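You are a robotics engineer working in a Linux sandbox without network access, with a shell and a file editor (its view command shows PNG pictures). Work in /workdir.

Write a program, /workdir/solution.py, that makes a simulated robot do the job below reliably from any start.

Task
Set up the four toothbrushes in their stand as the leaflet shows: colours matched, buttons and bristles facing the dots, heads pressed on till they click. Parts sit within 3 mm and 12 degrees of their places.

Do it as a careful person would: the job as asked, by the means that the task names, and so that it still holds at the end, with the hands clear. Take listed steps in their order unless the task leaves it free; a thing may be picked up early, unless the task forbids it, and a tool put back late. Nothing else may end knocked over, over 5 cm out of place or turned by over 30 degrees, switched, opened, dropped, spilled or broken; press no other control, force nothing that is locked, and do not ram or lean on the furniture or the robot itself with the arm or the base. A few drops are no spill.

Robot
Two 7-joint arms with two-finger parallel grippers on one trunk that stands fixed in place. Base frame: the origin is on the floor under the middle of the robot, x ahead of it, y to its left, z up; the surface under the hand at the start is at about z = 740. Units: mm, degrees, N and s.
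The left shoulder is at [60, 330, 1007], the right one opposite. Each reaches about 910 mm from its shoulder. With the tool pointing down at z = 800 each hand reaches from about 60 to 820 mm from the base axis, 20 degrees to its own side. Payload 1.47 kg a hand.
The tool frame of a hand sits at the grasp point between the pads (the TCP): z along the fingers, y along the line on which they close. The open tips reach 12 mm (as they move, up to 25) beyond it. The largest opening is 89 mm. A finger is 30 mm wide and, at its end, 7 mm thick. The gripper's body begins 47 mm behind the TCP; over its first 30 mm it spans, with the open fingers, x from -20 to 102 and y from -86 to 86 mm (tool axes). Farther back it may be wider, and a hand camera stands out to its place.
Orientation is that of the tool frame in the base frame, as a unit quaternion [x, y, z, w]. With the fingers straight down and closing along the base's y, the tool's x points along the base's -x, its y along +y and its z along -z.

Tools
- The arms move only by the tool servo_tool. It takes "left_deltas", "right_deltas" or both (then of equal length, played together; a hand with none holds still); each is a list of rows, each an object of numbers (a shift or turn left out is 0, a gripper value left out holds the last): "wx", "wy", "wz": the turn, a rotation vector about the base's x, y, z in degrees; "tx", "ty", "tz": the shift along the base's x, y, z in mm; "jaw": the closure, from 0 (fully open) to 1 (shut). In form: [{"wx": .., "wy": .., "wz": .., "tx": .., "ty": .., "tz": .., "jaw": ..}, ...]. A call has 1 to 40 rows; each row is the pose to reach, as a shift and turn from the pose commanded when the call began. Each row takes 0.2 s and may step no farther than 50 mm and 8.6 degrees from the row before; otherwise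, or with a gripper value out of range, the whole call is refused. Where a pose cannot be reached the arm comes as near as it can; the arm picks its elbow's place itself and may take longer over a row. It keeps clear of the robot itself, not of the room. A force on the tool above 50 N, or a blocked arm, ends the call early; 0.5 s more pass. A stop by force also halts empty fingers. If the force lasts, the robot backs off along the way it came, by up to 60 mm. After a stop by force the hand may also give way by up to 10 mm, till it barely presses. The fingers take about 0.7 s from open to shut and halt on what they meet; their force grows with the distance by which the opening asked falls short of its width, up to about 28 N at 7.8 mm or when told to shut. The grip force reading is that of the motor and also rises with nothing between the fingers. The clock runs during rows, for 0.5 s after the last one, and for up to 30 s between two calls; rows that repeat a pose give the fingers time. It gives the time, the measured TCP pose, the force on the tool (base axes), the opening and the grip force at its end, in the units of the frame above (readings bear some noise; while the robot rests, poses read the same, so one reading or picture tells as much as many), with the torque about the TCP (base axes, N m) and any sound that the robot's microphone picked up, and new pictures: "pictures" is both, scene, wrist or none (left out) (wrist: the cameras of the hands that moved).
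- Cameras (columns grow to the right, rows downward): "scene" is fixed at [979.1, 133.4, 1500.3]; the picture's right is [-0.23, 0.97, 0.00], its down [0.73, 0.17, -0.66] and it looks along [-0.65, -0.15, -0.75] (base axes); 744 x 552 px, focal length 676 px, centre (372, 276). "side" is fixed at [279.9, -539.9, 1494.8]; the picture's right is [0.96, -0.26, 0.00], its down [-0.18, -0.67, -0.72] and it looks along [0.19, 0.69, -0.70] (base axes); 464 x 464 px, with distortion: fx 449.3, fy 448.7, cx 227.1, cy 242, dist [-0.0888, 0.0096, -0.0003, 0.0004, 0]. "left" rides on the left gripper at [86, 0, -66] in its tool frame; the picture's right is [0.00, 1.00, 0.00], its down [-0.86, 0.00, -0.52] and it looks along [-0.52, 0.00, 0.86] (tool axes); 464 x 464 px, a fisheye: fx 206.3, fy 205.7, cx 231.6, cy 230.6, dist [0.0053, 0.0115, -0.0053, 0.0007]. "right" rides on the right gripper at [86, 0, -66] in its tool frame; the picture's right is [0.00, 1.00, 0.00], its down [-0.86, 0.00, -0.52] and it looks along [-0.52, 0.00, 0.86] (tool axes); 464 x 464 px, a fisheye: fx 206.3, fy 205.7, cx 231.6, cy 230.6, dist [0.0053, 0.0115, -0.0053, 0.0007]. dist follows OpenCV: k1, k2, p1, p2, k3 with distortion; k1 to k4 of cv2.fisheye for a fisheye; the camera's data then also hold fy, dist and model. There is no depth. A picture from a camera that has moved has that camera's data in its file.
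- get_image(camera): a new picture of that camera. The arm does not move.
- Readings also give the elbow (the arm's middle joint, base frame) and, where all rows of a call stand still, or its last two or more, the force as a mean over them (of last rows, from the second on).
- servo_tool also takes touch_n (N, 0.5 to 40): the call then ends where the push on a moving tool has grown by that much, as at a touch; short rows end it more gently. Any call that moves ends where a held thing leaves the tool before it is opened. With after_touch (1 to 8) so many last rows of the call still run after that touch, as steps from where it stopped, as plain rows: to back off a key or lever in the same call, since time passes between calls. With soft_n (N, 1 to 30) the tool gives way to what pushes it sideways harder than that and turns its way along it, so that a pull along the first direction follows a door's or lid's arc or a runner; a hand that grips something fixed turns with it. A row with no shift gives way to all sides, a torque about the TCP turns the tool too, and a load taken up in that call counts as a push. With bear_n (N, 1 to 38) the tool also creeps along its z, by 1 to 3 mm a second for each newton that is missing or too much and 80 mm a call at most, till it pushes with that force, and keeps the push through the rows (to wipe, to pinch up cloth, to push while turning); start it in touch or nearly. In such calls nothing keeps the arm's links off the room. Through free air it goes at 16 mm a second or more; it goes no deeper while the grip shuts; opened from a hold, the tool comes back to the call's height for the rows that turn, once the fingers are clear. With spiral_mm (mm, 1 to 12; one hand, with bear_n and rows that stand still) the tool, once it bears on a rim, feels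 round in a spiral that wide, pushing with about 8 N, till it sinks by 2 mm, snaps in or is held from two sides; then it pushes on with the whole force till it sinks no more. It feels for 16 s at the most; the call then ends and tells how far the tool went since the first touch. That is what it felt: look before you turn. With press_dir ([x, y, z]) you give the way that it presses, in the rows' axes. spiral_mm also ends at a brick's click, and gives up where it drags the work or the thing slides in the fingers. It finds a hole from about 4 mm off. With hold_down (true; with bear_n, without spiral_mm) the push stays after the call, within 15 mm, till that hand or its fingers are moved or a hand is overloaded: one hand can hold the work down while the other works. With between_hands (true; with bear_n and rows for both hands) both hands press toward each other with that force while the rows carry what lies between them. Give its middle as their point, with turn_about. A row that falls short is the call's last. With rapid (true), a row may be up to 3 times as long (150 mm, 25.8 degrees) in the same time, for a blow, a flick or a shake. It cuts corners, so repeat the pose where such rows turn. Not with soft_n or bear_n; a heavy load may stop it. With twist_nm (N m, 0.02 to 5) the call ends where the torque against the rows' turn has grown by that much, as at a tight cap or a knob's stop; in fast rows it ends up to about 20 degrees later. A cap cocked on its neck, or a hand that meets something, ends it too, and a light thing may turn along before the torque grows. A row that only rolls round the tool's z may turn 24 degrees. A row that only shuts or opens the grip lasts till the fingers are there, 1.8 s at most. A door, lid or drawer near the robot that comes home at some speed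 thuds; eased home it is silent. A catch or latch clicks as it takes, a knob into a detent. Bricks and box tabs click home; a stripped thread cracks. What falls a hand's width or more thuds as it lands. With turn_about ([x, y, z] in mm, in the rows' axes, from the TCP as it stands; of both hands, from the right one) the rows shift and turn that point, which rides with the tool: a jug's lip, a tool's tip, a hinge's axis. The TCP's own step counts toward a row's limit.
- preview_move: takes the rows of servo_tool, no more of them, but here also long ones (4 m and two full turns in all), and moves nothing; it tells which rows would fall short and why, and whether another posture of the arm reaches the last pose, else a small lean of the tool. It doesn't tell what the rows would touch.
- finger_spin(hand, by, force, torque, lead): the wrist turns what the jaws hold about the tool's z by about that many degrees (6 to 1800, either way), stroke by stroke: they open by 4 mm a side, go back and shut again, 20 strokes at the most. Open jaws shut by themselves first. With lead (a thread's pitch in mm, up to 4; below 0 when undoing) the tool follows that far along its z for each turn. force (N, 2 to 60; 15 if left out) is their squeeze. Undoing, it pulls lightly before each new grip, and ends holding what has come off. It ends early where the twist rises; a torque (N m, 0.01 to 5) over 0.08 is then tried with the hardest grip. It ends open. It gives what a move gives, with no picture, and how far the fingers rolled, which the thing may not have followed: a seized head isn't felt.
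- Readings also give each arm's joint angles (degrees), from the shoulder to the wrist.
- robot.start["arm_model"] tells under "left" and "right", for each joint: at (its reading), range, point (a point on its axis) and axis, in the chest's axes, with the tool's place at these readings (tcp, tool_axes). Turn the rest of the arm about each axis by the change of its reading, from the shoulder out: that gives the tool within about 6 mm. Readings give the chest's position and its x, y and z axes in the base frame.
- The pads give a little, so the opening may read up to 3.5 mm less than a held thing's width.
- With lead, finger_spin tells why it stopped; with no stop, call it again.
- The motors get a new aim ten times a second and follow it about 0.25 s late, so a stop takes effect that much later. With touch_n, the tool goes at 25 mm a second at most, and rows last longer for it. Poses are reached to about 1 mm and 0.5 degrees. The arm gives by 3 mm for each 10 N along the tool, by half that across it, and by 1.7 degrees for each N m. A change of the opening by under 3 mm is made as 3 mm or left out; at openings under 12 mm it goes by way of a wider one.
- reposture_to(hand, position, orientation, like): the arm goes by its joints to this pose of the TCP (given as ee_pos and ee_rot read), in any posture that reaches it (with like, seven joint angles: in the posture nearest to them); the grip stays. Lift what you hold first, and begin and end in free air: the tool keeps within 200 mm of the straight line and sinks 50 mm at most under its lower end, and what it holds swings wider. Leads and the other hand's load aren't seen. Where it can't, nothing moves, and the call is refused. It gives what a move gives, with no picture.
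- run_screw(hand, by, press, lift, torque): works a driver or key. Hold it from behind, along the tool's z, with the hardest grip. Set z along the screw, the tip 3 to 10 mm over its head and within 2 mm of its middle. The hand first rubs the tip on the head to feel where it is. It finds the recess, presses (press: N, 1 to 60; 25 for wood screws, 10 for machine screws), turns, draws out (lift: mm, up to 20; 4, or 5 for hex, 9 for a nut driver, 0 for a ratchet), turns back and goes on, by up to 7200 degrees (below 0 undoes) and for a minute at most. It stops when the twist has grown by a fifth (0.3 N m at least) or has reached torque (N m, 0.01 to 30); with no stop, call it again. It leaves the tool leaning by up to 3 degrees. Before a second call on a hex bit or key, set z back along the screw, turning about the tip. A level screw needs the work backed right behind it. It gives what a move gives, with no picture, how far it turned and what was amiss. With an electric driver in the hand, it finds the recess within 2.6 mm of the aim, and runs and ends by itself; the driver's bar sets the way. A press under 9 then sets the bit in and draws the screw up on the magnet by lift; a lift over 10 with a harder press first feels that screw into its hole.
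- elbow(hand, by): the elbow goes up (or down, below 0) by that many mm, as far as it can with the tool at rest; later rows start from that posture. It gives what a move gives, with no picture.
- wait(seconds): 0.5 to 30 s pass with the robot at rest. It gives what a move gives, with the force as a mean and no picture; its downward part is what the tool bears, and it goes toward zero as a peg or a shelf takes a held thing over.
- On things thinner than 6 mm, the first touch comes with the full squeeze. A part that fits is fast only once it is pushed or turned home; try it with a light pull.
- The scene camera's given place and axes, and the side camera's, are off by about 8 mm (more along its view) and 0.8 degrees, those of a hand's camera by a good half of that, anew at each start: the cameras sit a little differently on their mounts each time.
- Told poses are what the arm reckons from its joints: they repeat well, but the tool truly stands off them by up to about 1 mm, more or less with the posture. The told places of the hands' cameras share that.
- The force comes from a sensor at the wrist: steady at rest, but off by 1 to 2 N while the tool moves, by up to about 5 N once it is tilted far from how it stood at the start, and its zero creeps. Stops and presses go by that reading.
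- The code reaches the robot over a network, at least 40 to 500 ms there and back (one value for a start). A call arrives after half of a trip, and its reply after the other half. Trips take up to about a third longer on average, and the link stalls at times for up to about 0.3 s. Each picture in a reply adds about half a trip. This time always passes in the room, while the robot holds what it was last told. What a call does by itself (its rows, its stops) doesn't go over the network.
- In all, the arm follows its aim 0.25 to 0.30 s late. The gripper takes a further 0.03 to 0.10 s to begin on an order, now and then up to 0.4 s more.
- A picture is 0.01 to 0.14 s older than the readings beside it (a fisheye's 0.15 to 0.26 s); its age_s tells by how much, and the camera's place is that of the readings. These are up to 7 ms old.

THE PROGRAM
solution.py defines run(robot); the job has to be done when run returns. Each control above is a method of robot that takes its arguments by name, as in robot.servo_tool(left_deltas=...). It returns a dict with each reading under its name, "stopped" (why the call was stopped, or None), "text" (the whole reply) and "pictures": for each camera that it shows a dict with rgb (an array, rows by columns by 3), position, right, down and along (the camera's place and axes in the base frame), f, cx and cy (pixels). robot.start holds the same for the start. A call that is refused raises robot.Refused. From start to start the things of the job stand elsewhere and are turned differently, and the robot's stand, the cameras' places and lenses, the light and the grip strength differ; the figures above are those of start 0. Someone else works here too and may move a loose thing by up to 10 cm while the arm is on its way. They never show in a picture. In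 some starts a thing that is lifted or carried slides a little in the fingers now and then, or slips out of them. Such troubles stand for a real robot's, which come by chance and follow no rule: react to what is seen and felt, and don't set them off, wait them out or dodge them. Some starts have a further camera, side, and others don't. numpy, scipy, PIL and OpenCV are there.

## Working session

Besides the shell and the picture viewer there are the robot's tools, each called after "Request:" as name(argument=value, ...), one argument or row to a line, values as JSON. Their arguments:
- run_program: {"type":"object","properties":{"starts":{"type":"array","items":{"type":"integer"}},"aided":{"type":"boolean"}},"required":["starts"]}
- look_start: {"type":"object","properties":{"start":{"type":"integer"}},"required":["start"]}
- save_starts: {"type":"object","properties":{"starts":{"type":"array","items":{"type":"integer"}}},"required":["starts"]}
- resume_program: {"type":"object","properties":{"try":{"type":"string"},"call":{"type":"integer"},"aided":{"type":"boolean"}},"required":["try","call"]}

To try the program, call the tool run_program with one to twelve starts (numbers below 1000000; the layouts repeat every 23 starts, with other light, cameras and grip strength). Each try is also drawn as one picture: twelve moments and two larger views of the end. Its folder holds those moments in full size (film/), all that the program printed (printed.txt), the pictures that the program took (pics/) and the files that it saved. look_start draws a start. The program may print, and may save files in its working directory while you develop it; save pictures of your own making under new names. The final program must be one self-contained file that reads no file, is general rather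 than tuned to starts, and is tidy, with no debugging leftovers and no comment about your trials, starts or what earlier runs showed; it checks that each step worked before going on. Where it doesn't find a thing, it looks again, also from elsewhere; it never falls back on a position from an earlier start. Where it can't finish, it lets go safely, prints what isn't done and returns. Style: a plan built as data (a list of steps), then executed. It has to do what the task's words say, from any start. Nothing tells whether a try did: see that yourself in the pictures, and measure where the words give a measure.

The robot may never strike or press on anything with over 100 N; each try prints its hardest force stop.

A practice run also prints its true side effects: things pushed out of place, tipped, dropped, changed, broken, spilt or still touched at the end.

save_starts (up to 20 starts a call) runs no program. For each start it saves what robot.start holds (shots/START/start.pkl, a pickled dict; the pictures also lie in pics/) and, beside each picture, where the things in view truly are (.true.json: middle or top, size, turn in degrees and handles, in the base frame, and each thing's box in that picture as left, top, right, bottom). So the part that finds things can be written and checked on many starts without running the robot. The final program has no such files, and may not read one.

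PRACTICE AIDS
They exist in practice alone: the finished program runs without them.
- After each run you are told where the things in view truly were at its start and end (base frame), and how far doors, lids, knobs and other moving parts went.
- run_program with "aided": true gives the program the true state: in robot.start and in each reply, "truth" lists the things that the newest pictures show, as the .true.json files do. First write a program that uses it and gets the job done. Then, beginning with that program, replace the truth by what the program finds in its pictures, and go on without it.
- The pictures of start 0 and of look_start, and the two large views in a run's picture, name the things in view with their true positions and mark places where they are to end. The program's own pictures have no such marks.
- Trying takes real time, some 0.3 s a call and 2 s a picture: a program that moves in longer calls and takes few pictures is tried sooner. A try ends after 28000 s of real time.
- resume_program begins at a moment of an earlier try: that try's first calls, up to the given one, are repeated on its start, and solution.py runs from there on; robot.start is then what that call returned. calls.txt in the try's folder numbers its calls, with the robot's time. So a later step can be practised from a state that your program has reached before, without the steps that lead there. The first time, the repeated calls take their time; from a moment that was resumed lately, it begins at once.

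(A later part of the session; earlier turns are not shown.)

View /workdir/v/a.png

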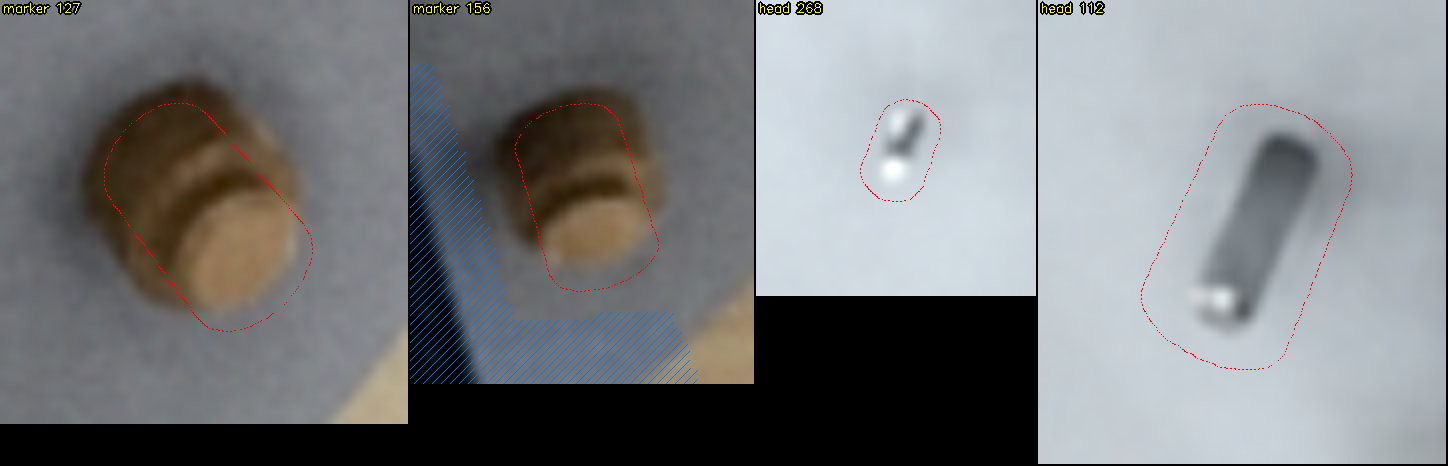

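```bash
cd /workdir && wc -l src/*.py && cat src/a_geom.py src/b_shapes.py src/c_vision.py
```

```text
   89 src/a_geom.py
  176 src/b_shapes.py
  283 src/c_vision.py
  110 src/d_search.py
   64 src/e_calib.py
  195 src/f_plan.py
  186 src/g_arm.py
  160 src/h_scene.py
  431 src/i_job.py
 1694 total
"""Set up four toothbrushes in their stand: handles first, then marker rings, then brush heads.

Lengths are in mm, angles in degrees, forces in N. A pose is a 4 x 4 matrix in the base frame.
A part's own frame has its origin in the middle of its foot, z along its axis and x out of its
front (button, bristles). The stand's frame lies in the middle of its top, x toward the dots.
"""
import contextlib
import functools
import itertools
from collections import namedtuple

import cv2
import numpy as np
from scipy.optimize import least_squares
from scipy.spatial.transform import Rotation


class Mishap(Exception):
    """Something has gone otherwise than planned; the step may be tried again."""


class Blocked(Mishap):
    """An arm has not got to where it was sent."""


class Slip(Mishap):
    """A part has left the fingers, or they have caught it again somewhere else."""


# ------------------------------------------------------------------------------------ geometry

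X, Y, Z = np.eye(3)
inv, norm = np.linalg.inv, np.linalg.norm


def unit(vectors):
    return vectors / (norm(vectors, axis=-1, keepdims=True) + 1e-9)


def dot(first, second):
    return (first * second).sum(-1)


def pose(position=(0, 0, 0), rotation=np.eye(3)):
    result = np.eye(4)
    result[:3, :3], result[:3, 3] = rotation, position
    return result


def turn(vector):
    """The pose that turns by a rotation vector."""
    return pose(rotation=Rotation.from_rotvec(np.array(vector, float), degrees=True).as_matrix())


def rotvec(rotation):
    return Rotation.from_matrix(rotation[..., :3, :3].copy()).as_rotvec(degrees=True)


def apply(frame, points):
    return np.asarray(points, float) @ frame[:3, :3].T + frame[:3, 3]


def upright(position, yaw):
    return pose(position) @ turn(Z * yaw)


def yaw_of(frame):
    return np.degrees(np.arctan2(frame[1, 0] - frame[0, 1], frame[0, 0] + frame[1, 1]))


def lean_of(frame):
    return np.degrees(np.arccos(np.clip(frame[2, 2], -1, 1)))


def stands(frame):
    return lean_of(frame) < 45


def wrap(angle):
    return (angle + 180) % 360 - 180


def ramp(value, low, high):
    return np.clip((value - low) / (high - low), 0, 1)


def differ(first, second, shift, angle):
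    """Whether two poses lie farther apart than a shift or a turn."""
    return norm(first[:3, 3] - second[:3, 3]) > shift or norm(rotvec(inv(first) @ second)) > angle
# -------------------------------------------------------------------------------- the products

COLOURS = ('blue', 'pink', 'green', 'yellow')
# hue, tolerance of the hue, and the saturations over which a pixel comes to count
HUES = dict(blue=(215, 20, .28, .48), pink=(338, 26, .14, .34), green=(132, 28, .15, .38),
            yellow=(46, 12, .42, .60), teal=(183, 17, .15, .42))
COLOURED, WHITE, GREY, UNSURE = range(4)

STAND_SIZE = (68, 208, 36)
SLOTS = (-78, -26, 26, 78)                  # along the stand's y
DOTS = np.array([(20, y, 0) for y in SLOTS], float)
HOLES = np.array([(-6, y, 0) for y in SLOTS], float)
DOT_RADIUS, HOLE_DEPTH, BOARD_HEIGHT = 6.75, 26, 12
HOLE_PLAY = 13                              # how far a handle can turn either way in its oval hole
SHOULDER, COLLAR_TOP, SHAFT_TOP, RING_HEIGHT, HEAD_HEIGHT = 104, 112, 132, 8, 75

# A convex piece of a shape; one with a facing sits on the side of the body that faces that way.
Piece = namedtuple('Piece', 'label points facing', defaults=[None])


def oval(z, half_y, half_x=None, count=24):
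    angle = np.arange(count) * 2 * np.pi / count
    return np.c_[(half_x or half_y) * np.cos(angle), half_y * np.sin(angle), np.full(count, z)]


def lathe(label, profile, flat=1.0):
    ovals = [oval(z, radius, radius * flat) for z, radius in profile]
    return [Piece(label, np.vstack(pair)) for pair in zip(ovals, ovals[1:])]


def box(xs, ys, zs):
    return np.array(list(itertools.product(xs, ys, zs)), float)


def outline(pieces):
    return np.vstack([piece.points for piece in pieces])


def along_x(xs, y, z, half_y, half_z, count=10):
    """An oval rod that points out of the front."""
    rim = oval(0, half_y, half_z, count)[:, [2, 1, 0]]
    return np.vstack([rim + (x, y, z) for x in xs])


STAND_TOP = ([Piece(GREY, oval(0, 15.5, 12.5) + hole) for hole in HOLES]
             + [Piece(COLOURED, oval(0, DOT_RADIUS) + mark) for mark in DOTS])
STAND_BLOCKS = [box((-34, 34), (y - 26, y + 26), (-36, 0)) for y in SLOTS]
STAND_BALLS = np.array([(x, y, -4, 4) for x in np.linspace(-30, 30, 6) for y in np.linspace(-100, 100, 18)])
HANDLE_PROFILE = [(0, 12.8), (26, 12.8), (50, 13.7), (72, 13.8), (90, 13.2), (100, 12.5), (104.5, 11)]
BUTTON = np.array([12.5, 0, 75])
HANDLE_TOP = (lathe(WHITE, [(104.5, 5.8), (COLLAR_TOP, 5.8)]) + lathe(GREY, [(COLLAR_TOP, 2.4), (SHAFT_TOP, 2.4)])
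              + [Piece(WHITE, along_x((11, BUTTON[0]), 0, BUTTON[2], 5.4, 7.5, 16), X)])
HANDLE = lathe(COLOURED, HANDLE_PROFILE, .81) + HANDLE_TOP
RING = [Piece(COLOURED, np.vstack([oval(0, 8.7), oval(RING_HEIGHT, 8.7)])),
        Piece(UNSURE, oval(RING_HEIGHT, 5.5), Z), Piece(UNSURE, oval(0, 5.5), -Z)]
SEATED_HANDLE = HANDLE[1:]
RINGED_HANDLE = (SEATED_HANDLE[:-3] + lathe(COLOURED, [(SHOULDER, 8.7), (COLLAR_TOP, 8.7)])
                 + [Piece(WHITE, oval(COLLAR_TOP, 5.8))] + HANDLE_TOP[1:])
TUFTS = np.array([6.6, 0, 64.3])
HEAD = (lathe(GREY, [(0, 6.85), (21.6, 6.85), (39, 3.5), (52, 3.5)])
        + [Piece(GREY, np.vstack([box((-2, 2.3), (-5.3, 5.3), (54, 73)), box((-2, 2.3), (-3.3, 3.3), (52, 75))]))]
        + [Piece(COLOURED if abs(row) < 2 else WHITE, along_x((2.3, 11), 3.1 * column, TUFTS[2] + 2.7 * row, 1, 1, 8), X)
           for row in range(-3, 4) for column in (-1, 0, 1)])


def on_axis(heights):
    return np.outer(heights, Z)


def ovals(heights, radius):
    return np.vstack([oval(z, radius, count=8) for z in heights])


def resting(key, rotation, height):
    """A part's pose on a level at 0, with its key point over the origin."""
    frame = pose(Z * height) @ rotation
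    frame[:2, 3] = -apply(frame, key)[:2]
    return frame


ON_SIDE = turn(-90 * Y)                     # the front faces up
SPINS = np.arange(0, 360, 15)               # of a grasp about a part's axis; at 0 the camera is in front


class Part:
    """A part, where it is and how far it has got. The subclasses describe the kinds.

    pieces, body, balls      its shape for drawing, the same without its front, and for keeping clear
    middle, front            the height of its middle, and the point that tells its front
    key, spot, depth         a well coloured point, the radius of its spot and how deep the colour is
    inside, outside          points with and without its colour
    lying, perch             how it may lie once it has fallen, and its foot's height as supplied
    opening, width, release  the gap of the fingers to take it, round it and to leave it
    edges, edge_rise         heights at which the fingers may end, and the rise for each degree of tilt
    spin_costs               how bad each spin of the grasp is
    rise                     how far over a grasp the hand is clear of it
    play_in_hand             how far it is likely to have shifted and turned in the fingers
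    seat                     the height of its foot over the stand's top, once in place
    lead, rim                how far over the seat it hangs free, and where it may catch
    play                     how far off the middle it still goes on
    push, stops              the force to push it on with; how far over the seat it is let go or may stop
    """
    keyed, edge_rise, perch, depth, stages = True, 0, 0, 1, (3, 2, 2, 1, 0)
    least_match, push, stops = .42, 7, (0,)

    def __init__(self, colour):
        self.colour, self.feature = colour, bristled if colour == 'teal' else tinted(colour, depth=self.depth)
        self.pose, self.last_seen = None, np.array([550., 0, 0])
        self.slot, self.done, self.sought = None, set(), False

    def front_in(self, frame, views):
        """Whether the front of the part at a pose would be in sight in any of the views."""
        return self.keyed and any(unit(apply(inv(frame), view.camera[:3, 3]) - self.front)[0] > .3
                                  and view.sample(view.free(), apply(frame, [self.front])) > .9 for view in views)

    def shows(self, found, views):
        """Whether a fit from close by has found the part."""
        return found.match > self.least_match

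    def freedom(self, frame, shift, views):
        """How far a pose may be off if its place is good to a shift, and the pivot that this is about."""
        spin = 6 * self.front_in(frame, views)
        if stands(frame):
            lean = .5 * (self.slot is not None)
            return np.array((shift, shift, .7, lean, lean, spin)), pose()
        upward = np.degrees(np.arctan2(frame[2, 1], frame[2, 0]))
        return np.array((.7, shift, 1.5 * shift, 2 * shift, 2, spin)), upright(Z * self.middle, upward)

    def lowest(self, frame):
        return apply(frame, outline(self.pieces))[:, 2].min()

    def lose(self):
        if self.pose is not None:
            self.last_seen = self.pose[:3, 3]
        self.pose, self.slot, self.done, self.sought = None, None, set(), False

    def __str__(self):
        return f'{self.colour} {type(self).__name__.lower()}'


class Handle(Part):
    pieces, body, middle, key, spot = HANDLE, lathe(COLOURED, HANDLE_PROFILE, .95) + HANDLE_TOP[:2], 66, 50 * Z, 12
    balls = np.array([(0, 0, z, 14) for z in range(12, 100, 10)] + [(0, 0, 106, 8), (0, 0, 119, 4), (0, 0, 128, 4)])
    inside, outside = on_axis(range(8, 100, 12)), [ovals((20, 50, 80), 26), on_axis((-12, 122))]
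    lying = [resting(z * Z, ON_SIDE, 11) for z in range(10, 100, 8)]
    opening, width, release, edges, edge_rise, rise = 50, 27, 39, (87,), .1, 62
    spin_costs = np.where(SPINS % 90, np.inf, .3 * (SPINS > 0))
    play_in_hand = (1, 0, 1, 0, 0, 0)
    seat, lead, rim, play = -HOLE_DEPTH, HOLE_DEPTH, HOLE_DEPTH, 1.5
    front = BUTTON


class Ring(Part):
    pieces, body, middle, key, spot, depth = RING, RING, 4, 5 * Z, 13, .8
    balls = np.array([(0, 0, 4, 9.5)])
    inside, outside = ovals((3, 7), 7.3), [ovals((4,), 17), on_axis((25, 35, 45))]
    lying, perch = [resting(4 * Z, ON_SIDE, 8.7)], 8
    opening, width, release, edges, edge_rise, rise, keyed = 35, 17.3, 27, (1,), 1 / 16, 58, False
    play_in_hand = (1, .4, .4, 0, 0, 0)
    seat, lead, rim, play = SHOULDER - HOLE_DEPTH, SHAFT_TOP - SHOULDER, RING_HEIGHT, 1.1


class Head(Part):
    pieces, body, middle, key, spot, depth = HEAD, HEAD[:3], 30, TUFTS, 6, .45
    balls = np.array([(0, 0, z, 7) for z in (6, 15, 24)] + [(0, 0, z, 5) for z in (33, 41, 49)]
                     + [(4, 0, z, 9) for z in (59, 68)])
    inside, outside = box((4, 9), (-2.5, 2.5), (62, 66)), [ovals((64,), 22)]
    lying = [resting(TUFTS, ON_SIDE @ turn(Z * roll), 6.85) for roll in (-100, -50, 0, 50, 100)]
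    opening, width, release, edges, rise = 35, 13.7, 30, (9, 13, 16), 80
    spin_costs = np.interp(abs(wrap(SPINS)), (15, 30, 45, 135, 150, 180), (0, .5, 8, 8, 1.5, 1))  # bristles off the pads
    play_in_hand = (1, .4, .4, .7, 1, 1.5)
    seat, lead, rim, play = COLLAR_TOP - HOLE_DEPTH, SHAFT_TOP - COLLAR_TOP, SHAFT_TOP - COLLAR_TOP, .7
    least_match, stages, push, stops, front = .3, (0, 0, 0, 0), 16, (8, 13.5), TUFTS

    def shows(self, found, views):
        return found.sharp > .4 and (found.match > self.least_match or not self.front_in(found.pose, views))
# ------------------------------------------------------------------------------------- pictures

FULL_GAP = 88.9


def tip_reach(gap):
    """How far the fingertips stand beyond the TCP at an opening."""
    return np.sqrt(55 ** 2 - (35.5 - (FULL_GAP - gap) / 2) ** 2) - 30


def gripper_boxes(gap):
    """The gripper as boxes (low corner, high corner) in the tool frame; the fingers come first."""
    half, tip = gap / 2, tip_reach(gap)
    finger = [((-15, half, tip - 12), (15, half + 7.8, tip)),
              ((-15, half, tip - 40), (15, half + 13.6, tip - 12)),
              ((-16, half + 3, tip - 52), (16, half + 23, tip - 36)),
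              ((-17, min(half + 3, 12), -75), (17, half + 34, tip - 52))]
    mirrored = [((a[0], -b[1], a[2]), (b[0], -a[1], b[2])) for a, b in finger]
    body = [((-17, -half - 52, -75), (17, half + 52, -40)), ((-22, -54, -75), (38, 54, -47)), ((-42, -64, -250), (42, 64, -75)),
            ((-66, -24, -140), (-40, 24, -82)), ((38, -20, -100), (110, 20, -47))]
    return np.array(finger + mirrored + body, float)


def tool_pose(reading, side):
    return pose(reading[side + '_ee_pos'], Rotation.from_quat(reading[side + '_ee_rot']).as_matrix())


def told_axes(picture):
    u, _, v = np.linalg.svd(np.c_[picture['right'], picture['down'], picture['along']])
    return u @ v


class Eye:
    """What is known of a hand's camera: its pose on the tool and its colour cast."""

    def __init__(self, start, side):
        picture = start['pictures'][side]
        self.side = side
        self.told = inv(tool_pose(start, side)) @ pose(picture['position'], told_axes(picture))
        self.mount = self.told.copy()
        self.gain = np.ones(3, np.float32)


class View:
    """One picture of a hand's fisheye camera."""

    def __init__(self, reading, eye):
        self.held = []                      # the outline of what the hand holds
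        self.eye, self.picture = eye, reading['pictures'][eye.side]
        self.tool = pose(reading[eye.side + '_ee_pos'], told_axes(self.picture) @ eye.told[:3, :3].T)
        self.gap = reading[eye.side + '_finger_gap']
        self.size = self.picture['rgb'].shape[1::-1]

    @property
    def camera(self):
        return self.tool @ self.eye.mount

    @property
    def rgb(self):
        return self.picture['rgb'] * self.eye.gain

    def project(self, points):
        camera, lens = self.camera, self.picture
        q = (np.asarray(points, float) - camera[:3, 3]) @ camera[:3, :3]
        radius = np.hypot(q[..., 0], q[..., 1]) + 1e-9
        angle = np.minimum(np.arctan2(radius, q[..., 2]), 1.5)
        scale = angle * np.polyval([*lens['dist'][::-1], 1], angle ** 2) / radius
        return q[..., :2] * scale[..., None] * (lens['f'], lens['fy']) + (lens['cx'], lens['cy'])

    def sample(self, image, points):
        """The image's values at points in the room; 0 outside the picture."""
        uv = self.project(points).astype(np.float32)
        flat = uv.reshape(-1, 2)
        flat = np.vstack([flat, np.zeros((-len(flat) % 256, 2), np.float32)]).reshape(-1, 256, 2)
        values = cv2.remap(image, flat, None, cv2.INTER_LINEAR).reshape(-1, *image.shape[2:])
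        return values[:uv.size // 2].reshape(uv.shape[:-1] + image.shape[2:])

    def shade(self, mask, points):
        """Mark the outline of a convex body in a mask; its edges bend with the lens."""
        pairs = (points[:, None, None] + (points[None, :, None] - points[:, None, None])
                 * np.array([0, .25, .5])[:, None]).reshape(-1, 3) if len(points) < 12 else points
        cv2.fillConvexPoly(mask, cv2.convexHull(np.round(self.project(pairs)).astype(np.int32)), 1)

    def free(self, hiding=()):
        """1 where the picture shows the room, 0 on the gripper, the rim and the hiding bodies."""
        mask = np.ones(self.size[::-1], np.uint8)
        cv2.circle(mask, (round(self.picture['cx']), round(self.picture['cy'])), min(self.size) // 2 - 6, 0, -1)
        mask[int(self.project(apply(self.tool, (38, 0, -45)))[1]):] = 1
        for low, high in gripper_boxes(self.gap)[:8]:
            self.shade(mask, apply(self.tool, box(*zip(low, high))))
        for points in hiding:
            self.shade(mask, points)
        return 1 - cv2.dilate(mask, np.ones((3, 3), np.uint8)).astype(np.float32)


def blur(image, sigma):
    return cv2.GaussianBlur(image, (0, 0), sigma)


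def tinted(*colours, depth=1.0, slack=1.0):
    """A feature: how surely each pixel has one of the colours, from 0 to 1."""
    def feature(rgb):
        hue, saturation, value = cv2.split(cv2.cvtColor(blur(rgb, .6) / 255, cv2.COLOR_RGB2HSV))
        return np.max([ramp(abs(wrap(hue - centre)) / slack, width, .6 * width) * ramp(saturation / depth, low, high)
                       for centre, width, low, high in map(HUES.get, colours)], 0) * ramp(value, .05, .12)
    return feature


def printed(*colours):
    """A feature for marks printed on white: their colours against the lightest that is near."""
    tint = tinted(*colours, depth=.55, slack=1.8)
    return lambda rgb: tint(255 * rgb / (cv2.dilate(blur(rgb, 1), np.ones((25, 25), np.uint8)) + 5))


def bristled(rgb):
    """A feature: the teal of the tufts, judged against the whitest that is near."""
    white = blur(rgb * (rgb.min(-1, keepdims=True) / 255 + .05) ** 8, 4) + 1e-12
    return tinted('teal', depth=.45, slack=1.3)(rgb * white.mean(-1, keepdims=True) / white)


def pale(rgb):
    """A feature: how far each pixel stands out white from what lies round it."""
    least = np.clip(rgb.min(-1), 0, 255).astype(np.uint8)
    return ramp(blur(least.astype(np.float32), .7) / (cv2.medianBlur(least, 51) + 5.), 1, 1.25)


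# ------------------------------------------------------------- fitting a shape to the pictures

FINE = 5                                    # drawing resolution, in steps per pixel
Fit = namedtuple('Fit', 'pose spread match sharp')


class Patch:
    """The part of a view round a shape, and how a drawing of the shape compares with it."""

    def __init__(self, view, pieces, frame, feature, hiding, margin):
        self.view = view
        uv = view.project(apply(frame, outline(pieces)))
        self.low = np.clip(np.floor(uv.min(0)) - margin, 0, view.size).astype(int)
        high = np.clip(np.ceil(uv.max(0)) + margin, 0, view.size).astype(int)
        window = np.s_[self.low[1]:high[1], self.low[0]:high[0]]
        rgb = view.rgb[window]
        self.free = view.free(hiding(view))[window] if hiding else np.ones(rgb.shape[:2], np.float32)
        self.light = rgb ** 2 / 300
        self.usable = self.free.sum() > 200 and min(self.free.shape) > 8
        if self.usable:
            self.colour = feature(rgb)
        self.pixels_per_mm = view.picture['f'] / norm(view.camera[:3, 3] - apply(frame, pieces[-1].points[0]))
        self.order = self.back_to_front(pieces, frame)

    def back_to_front(self, pieces, frame):
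        sights = apply(inv(frame), self.view.camera[:3, 3]) - [piece.points.mean(0) for piece in pieces]
        facing = [0 if piece.facing is None else np.sign(sight @ piece.facing - .02)
                  for piece, sight in zip(pieces, unit(sights))]
        return np.lexsort((-norm(sights, axis=1), facing))

    def draw(self, pieces, frame, sigma):
        """The share of each label in each pixel, the background last."""
        height, width = self.free.shape
        canvas = np.zeros((height * FINE, width * FINE, 4), np.uint8)
        uv = self.view.project(apply(frame, outline(pieces)))
        uv = np.round(((uv - self.low + .5) * FINE - .5) * 16).astype(np.int32)
        outlines = np.split(uv, np.cumsum([len(piece.points) for piece in pieces]))
        for index in self.order:
            ink = [255 * (label == pieces[index].label) for label in range(4)]
            cv2.fillConvexPoly(canvas, cv2.convexHull(outlines[index]), ink, shift=4)
        share = blur(cv2.resize(canvas, (width, height), interpolation=cv2.INTER_AREA) / np.float32(255), sigma)
        return np.dstack([share, 1 - share.sum(-1)])

    def compare(self, share, coarse):
        """Each label's local colour, the picture, and the weight of each pixel."""
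        sigma = max(coarse, .01)
        weight = self.free * ramp(share[..., UNSURE], .25, .02)
        rgb = blur(self.light, sigma)
        colours = np.zeros(share.shape + (4,), np.float32)
        for label in range(5):
            pure = (weight * share[..., label] ** 4)[..., None]
            mean = (pure * rgb).sum((0, 1)) / (pure.sum() + 1e-6)
            local = blur(np.dstack([pure * rgb, pure]), 2 + coarse)
            colours[..., label, :3] = (local[..., :3] + 1e-3 * mean) / (local[..., 3:] + 1e-3)
        vivid = 250 if coarse else 0
        colours[..., COLOURED, 3] = vivid
        seen = np.dstack([rgb, vivid * blur(self.colour, sigma)])
        expected = np.einsum('hwl,hwlc->hwc', share, colours)
        contrast = 2 * np.einsum('hwl,hwl->hw', share, ((colours - expected[:, :, None]) ** 2).sum(-1))
        contrast /= 1.02 - (share ** 2).sum(-1)
        error = seen - expected
        noise = 3 + .4 * expected[..., :3].sum(-1) + .015 * contrast + (.1 if coarse else .6) * (error ** 2).sum(-1)
        return colours, error, weight / noise / 12

    def equations(self, drawing, steps, coarse):
        """Normal equations for the unknowns of drawing(change) -> (pieces, frame)."""
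        coarse, steps = coarse * self.pixels_per_mm, steps * (1 + coarse)
        sigma = np.hypot(.75, coarse)
        colours, error, weight = self.compare(self.draw(*drawing(0 * steps), sigma), coarse)
        slopes = []
        for step in np.diag(steps):
            change = self.draw(*drawing(step), sigma) - self.draw(*drawing(-step), sigma)
            slopes.append(np.einsum('hwl,hwlc->hwc', change, colours).ravel() / (2 * step.sum()))
        slopes = np.array(slopes)
        weighted = slopes * np.repeat(weight.ravel(), 4)
        return weighted @ slopes.T, weighted @ error.ravel()

    def misfit(self, pieces, frame):
        """How much of the picture a drawing leaves unexplained."""
        self.order = self.back_to_front(pieces, frame)
        error = self.compare(self.draw(pieces, frame, .9), .5)[1]
        return (self.free * np.log1p((error ** 2).sum(-1) / 1500)).sum()

    def agreement(self, pieces, frame):
        """Counts of pixels, each with its total: coloured as drawn, coloured just outside the
        drawing, and along the outline with the step in brightness that the drawing has."""
        share = self.draw(pieces, frame, .75)
        weight = self.free * (1 - share[..., UNSURE])
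        inside = weight * share[..., COLOURED] ** 2
        fringe = weight * (blur(share[..., COLOURED], 2.5) > .1) * (share[..., COLOURED] < .1)
        drawn, seen = np.gradient(share[..., -1]), np.gradient(np.log(blur(self.light, .5) + 10), axis=(0, 1))
        edge = weight * np.hypot(*drawn)
        across = norm(drawn[0][..., None] * seen[0] + drawn[1][..., None] * seen[1], axis=-1) / (np.hypot(*drawn) + 1e-6)
        sharp = ramp(across / (np.hypot(*norm(seen, axis=-1)) + .04), .4, .7)
        return [((total * hit).sum(), total.sum()) for total, hit in
                ((inside, self.colour), (fringe, self.colour), (edge, sharp))]


def fit(pieces, feature, guess, views, doubt, hiding=lambda view: (), stages=(2, 2, 1, .5, 0, 0, 0, 0), pivot=pose()):
    """The pose near a guess at which a drawing of the pieces best explains the views.

    doubt gives the guess's uncertainty as three shifts and three turns of the frame pivot, which
    rides on the shape; what has 0 stays fixed. stages are the blurs, in mm, to work through.
    match tells how well the colours agree and sharp how much of the outline shows, up to 1.
    """
    doubt = np.array(doubt, float)
    loose = doubt > 0

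    def moved(values):
        change = np.zeros(6)
        change[loose] = values
        return guess @ pivot @ pose(change[:3]) @ turn(change[3:]) @ inv(pivot)

    patches = [Patch(view, pieces, guess, feature, hiding, 10 + 5 * stages[0]) for view in views]
    patches = [patch for patch in patches if patch.usable]
    extent = np.abs(apply(inv(pivot), outline(pieces))).max(0)
    levers = np.array([max(extent[1:]), max(extent[::2]), max(extent[:2])])
    steps = np.r_[.4, .4, .4, np.degrees(.5 / levers)][loose]
    values = np.zeros(loose.sum())
    for coarse in stages:
        information, pull = np.diag(doubt[loose] ** -2), -values / doubt[loose] ** 2
        for patch in patches:
            more = patch.equations(lambda step: (pieces, moved(values + step)), steps, coarse)
            information, pull = information + more[0], pull + more[1]
        values = values + 1.3 * np.linalg.solve(information, pull)
    spread = np.zeros(6)
    spread[loose] = np.sqrt(np.diag(inv(information)))
    hits, totals = sum((np.array(patch.agreement(pieces, moved(values))) for patch in patches), np.zeros((3, 2))).T
    coloured, spill, sharp = hits / (totals + 5)
    return Fit(moved(values), spread, coloured - spill, sharp)


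def fit_body(part, guess, views, shift, hiding):
    """A part's pose from one that may be off by a shift, leaving its spin aside."""
    doubt, pivot = part.freedom(guess, shift, [])
    return fit(part.body, part.feature, guess, views, doubt, hiding, part.stages, pivot).pose


def fit_part(part, guess, views, shift, hiding):
    """A part's fit from a pose that is nearly right."""
    doubt, pivot = part.freedom(guess, shift, views)
    return fit(part.pieces, part.feature, guess, views, doubt, hiding, (1.5, 1, .5, 0, 0, 0), pivot)


def best_spin(part, frame, views, hiding):
    """A part's pose, spun about its axis to where a drawing of it best explains the views."""
    patches = [Patch(view, part.pieces, frame, part.feature, hiding, 24) for view in views]
    step = 180 if isinstance(part, Handle) and not stands(frame) else 15
    return min((frame @ turn(Z * spin) for spin in range(0, 360, step)),
               key=lambda spun: sum(patch.misfit(part.pieces, spun) for patch in patches if patch.usable))


def round_tufts(head, guess, views, hiding):
    """A standing head's pose from where its tufts are; its pale stem may be on any side of them."""
    fits = [fit(HEAD, head.feature, guess @ pose(TUFTS) @ turn(Z * spin) @ pose(-TUFTS), views,
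                (2, 2, 0, 0, 0, 20), hiding, (1, 0, 0, 0, 0), pose(TUFTS)) for spin in range(0, 360, 40)]
    return max(fits, key=lambda found: found.sharp + found.match / 2).pose
```

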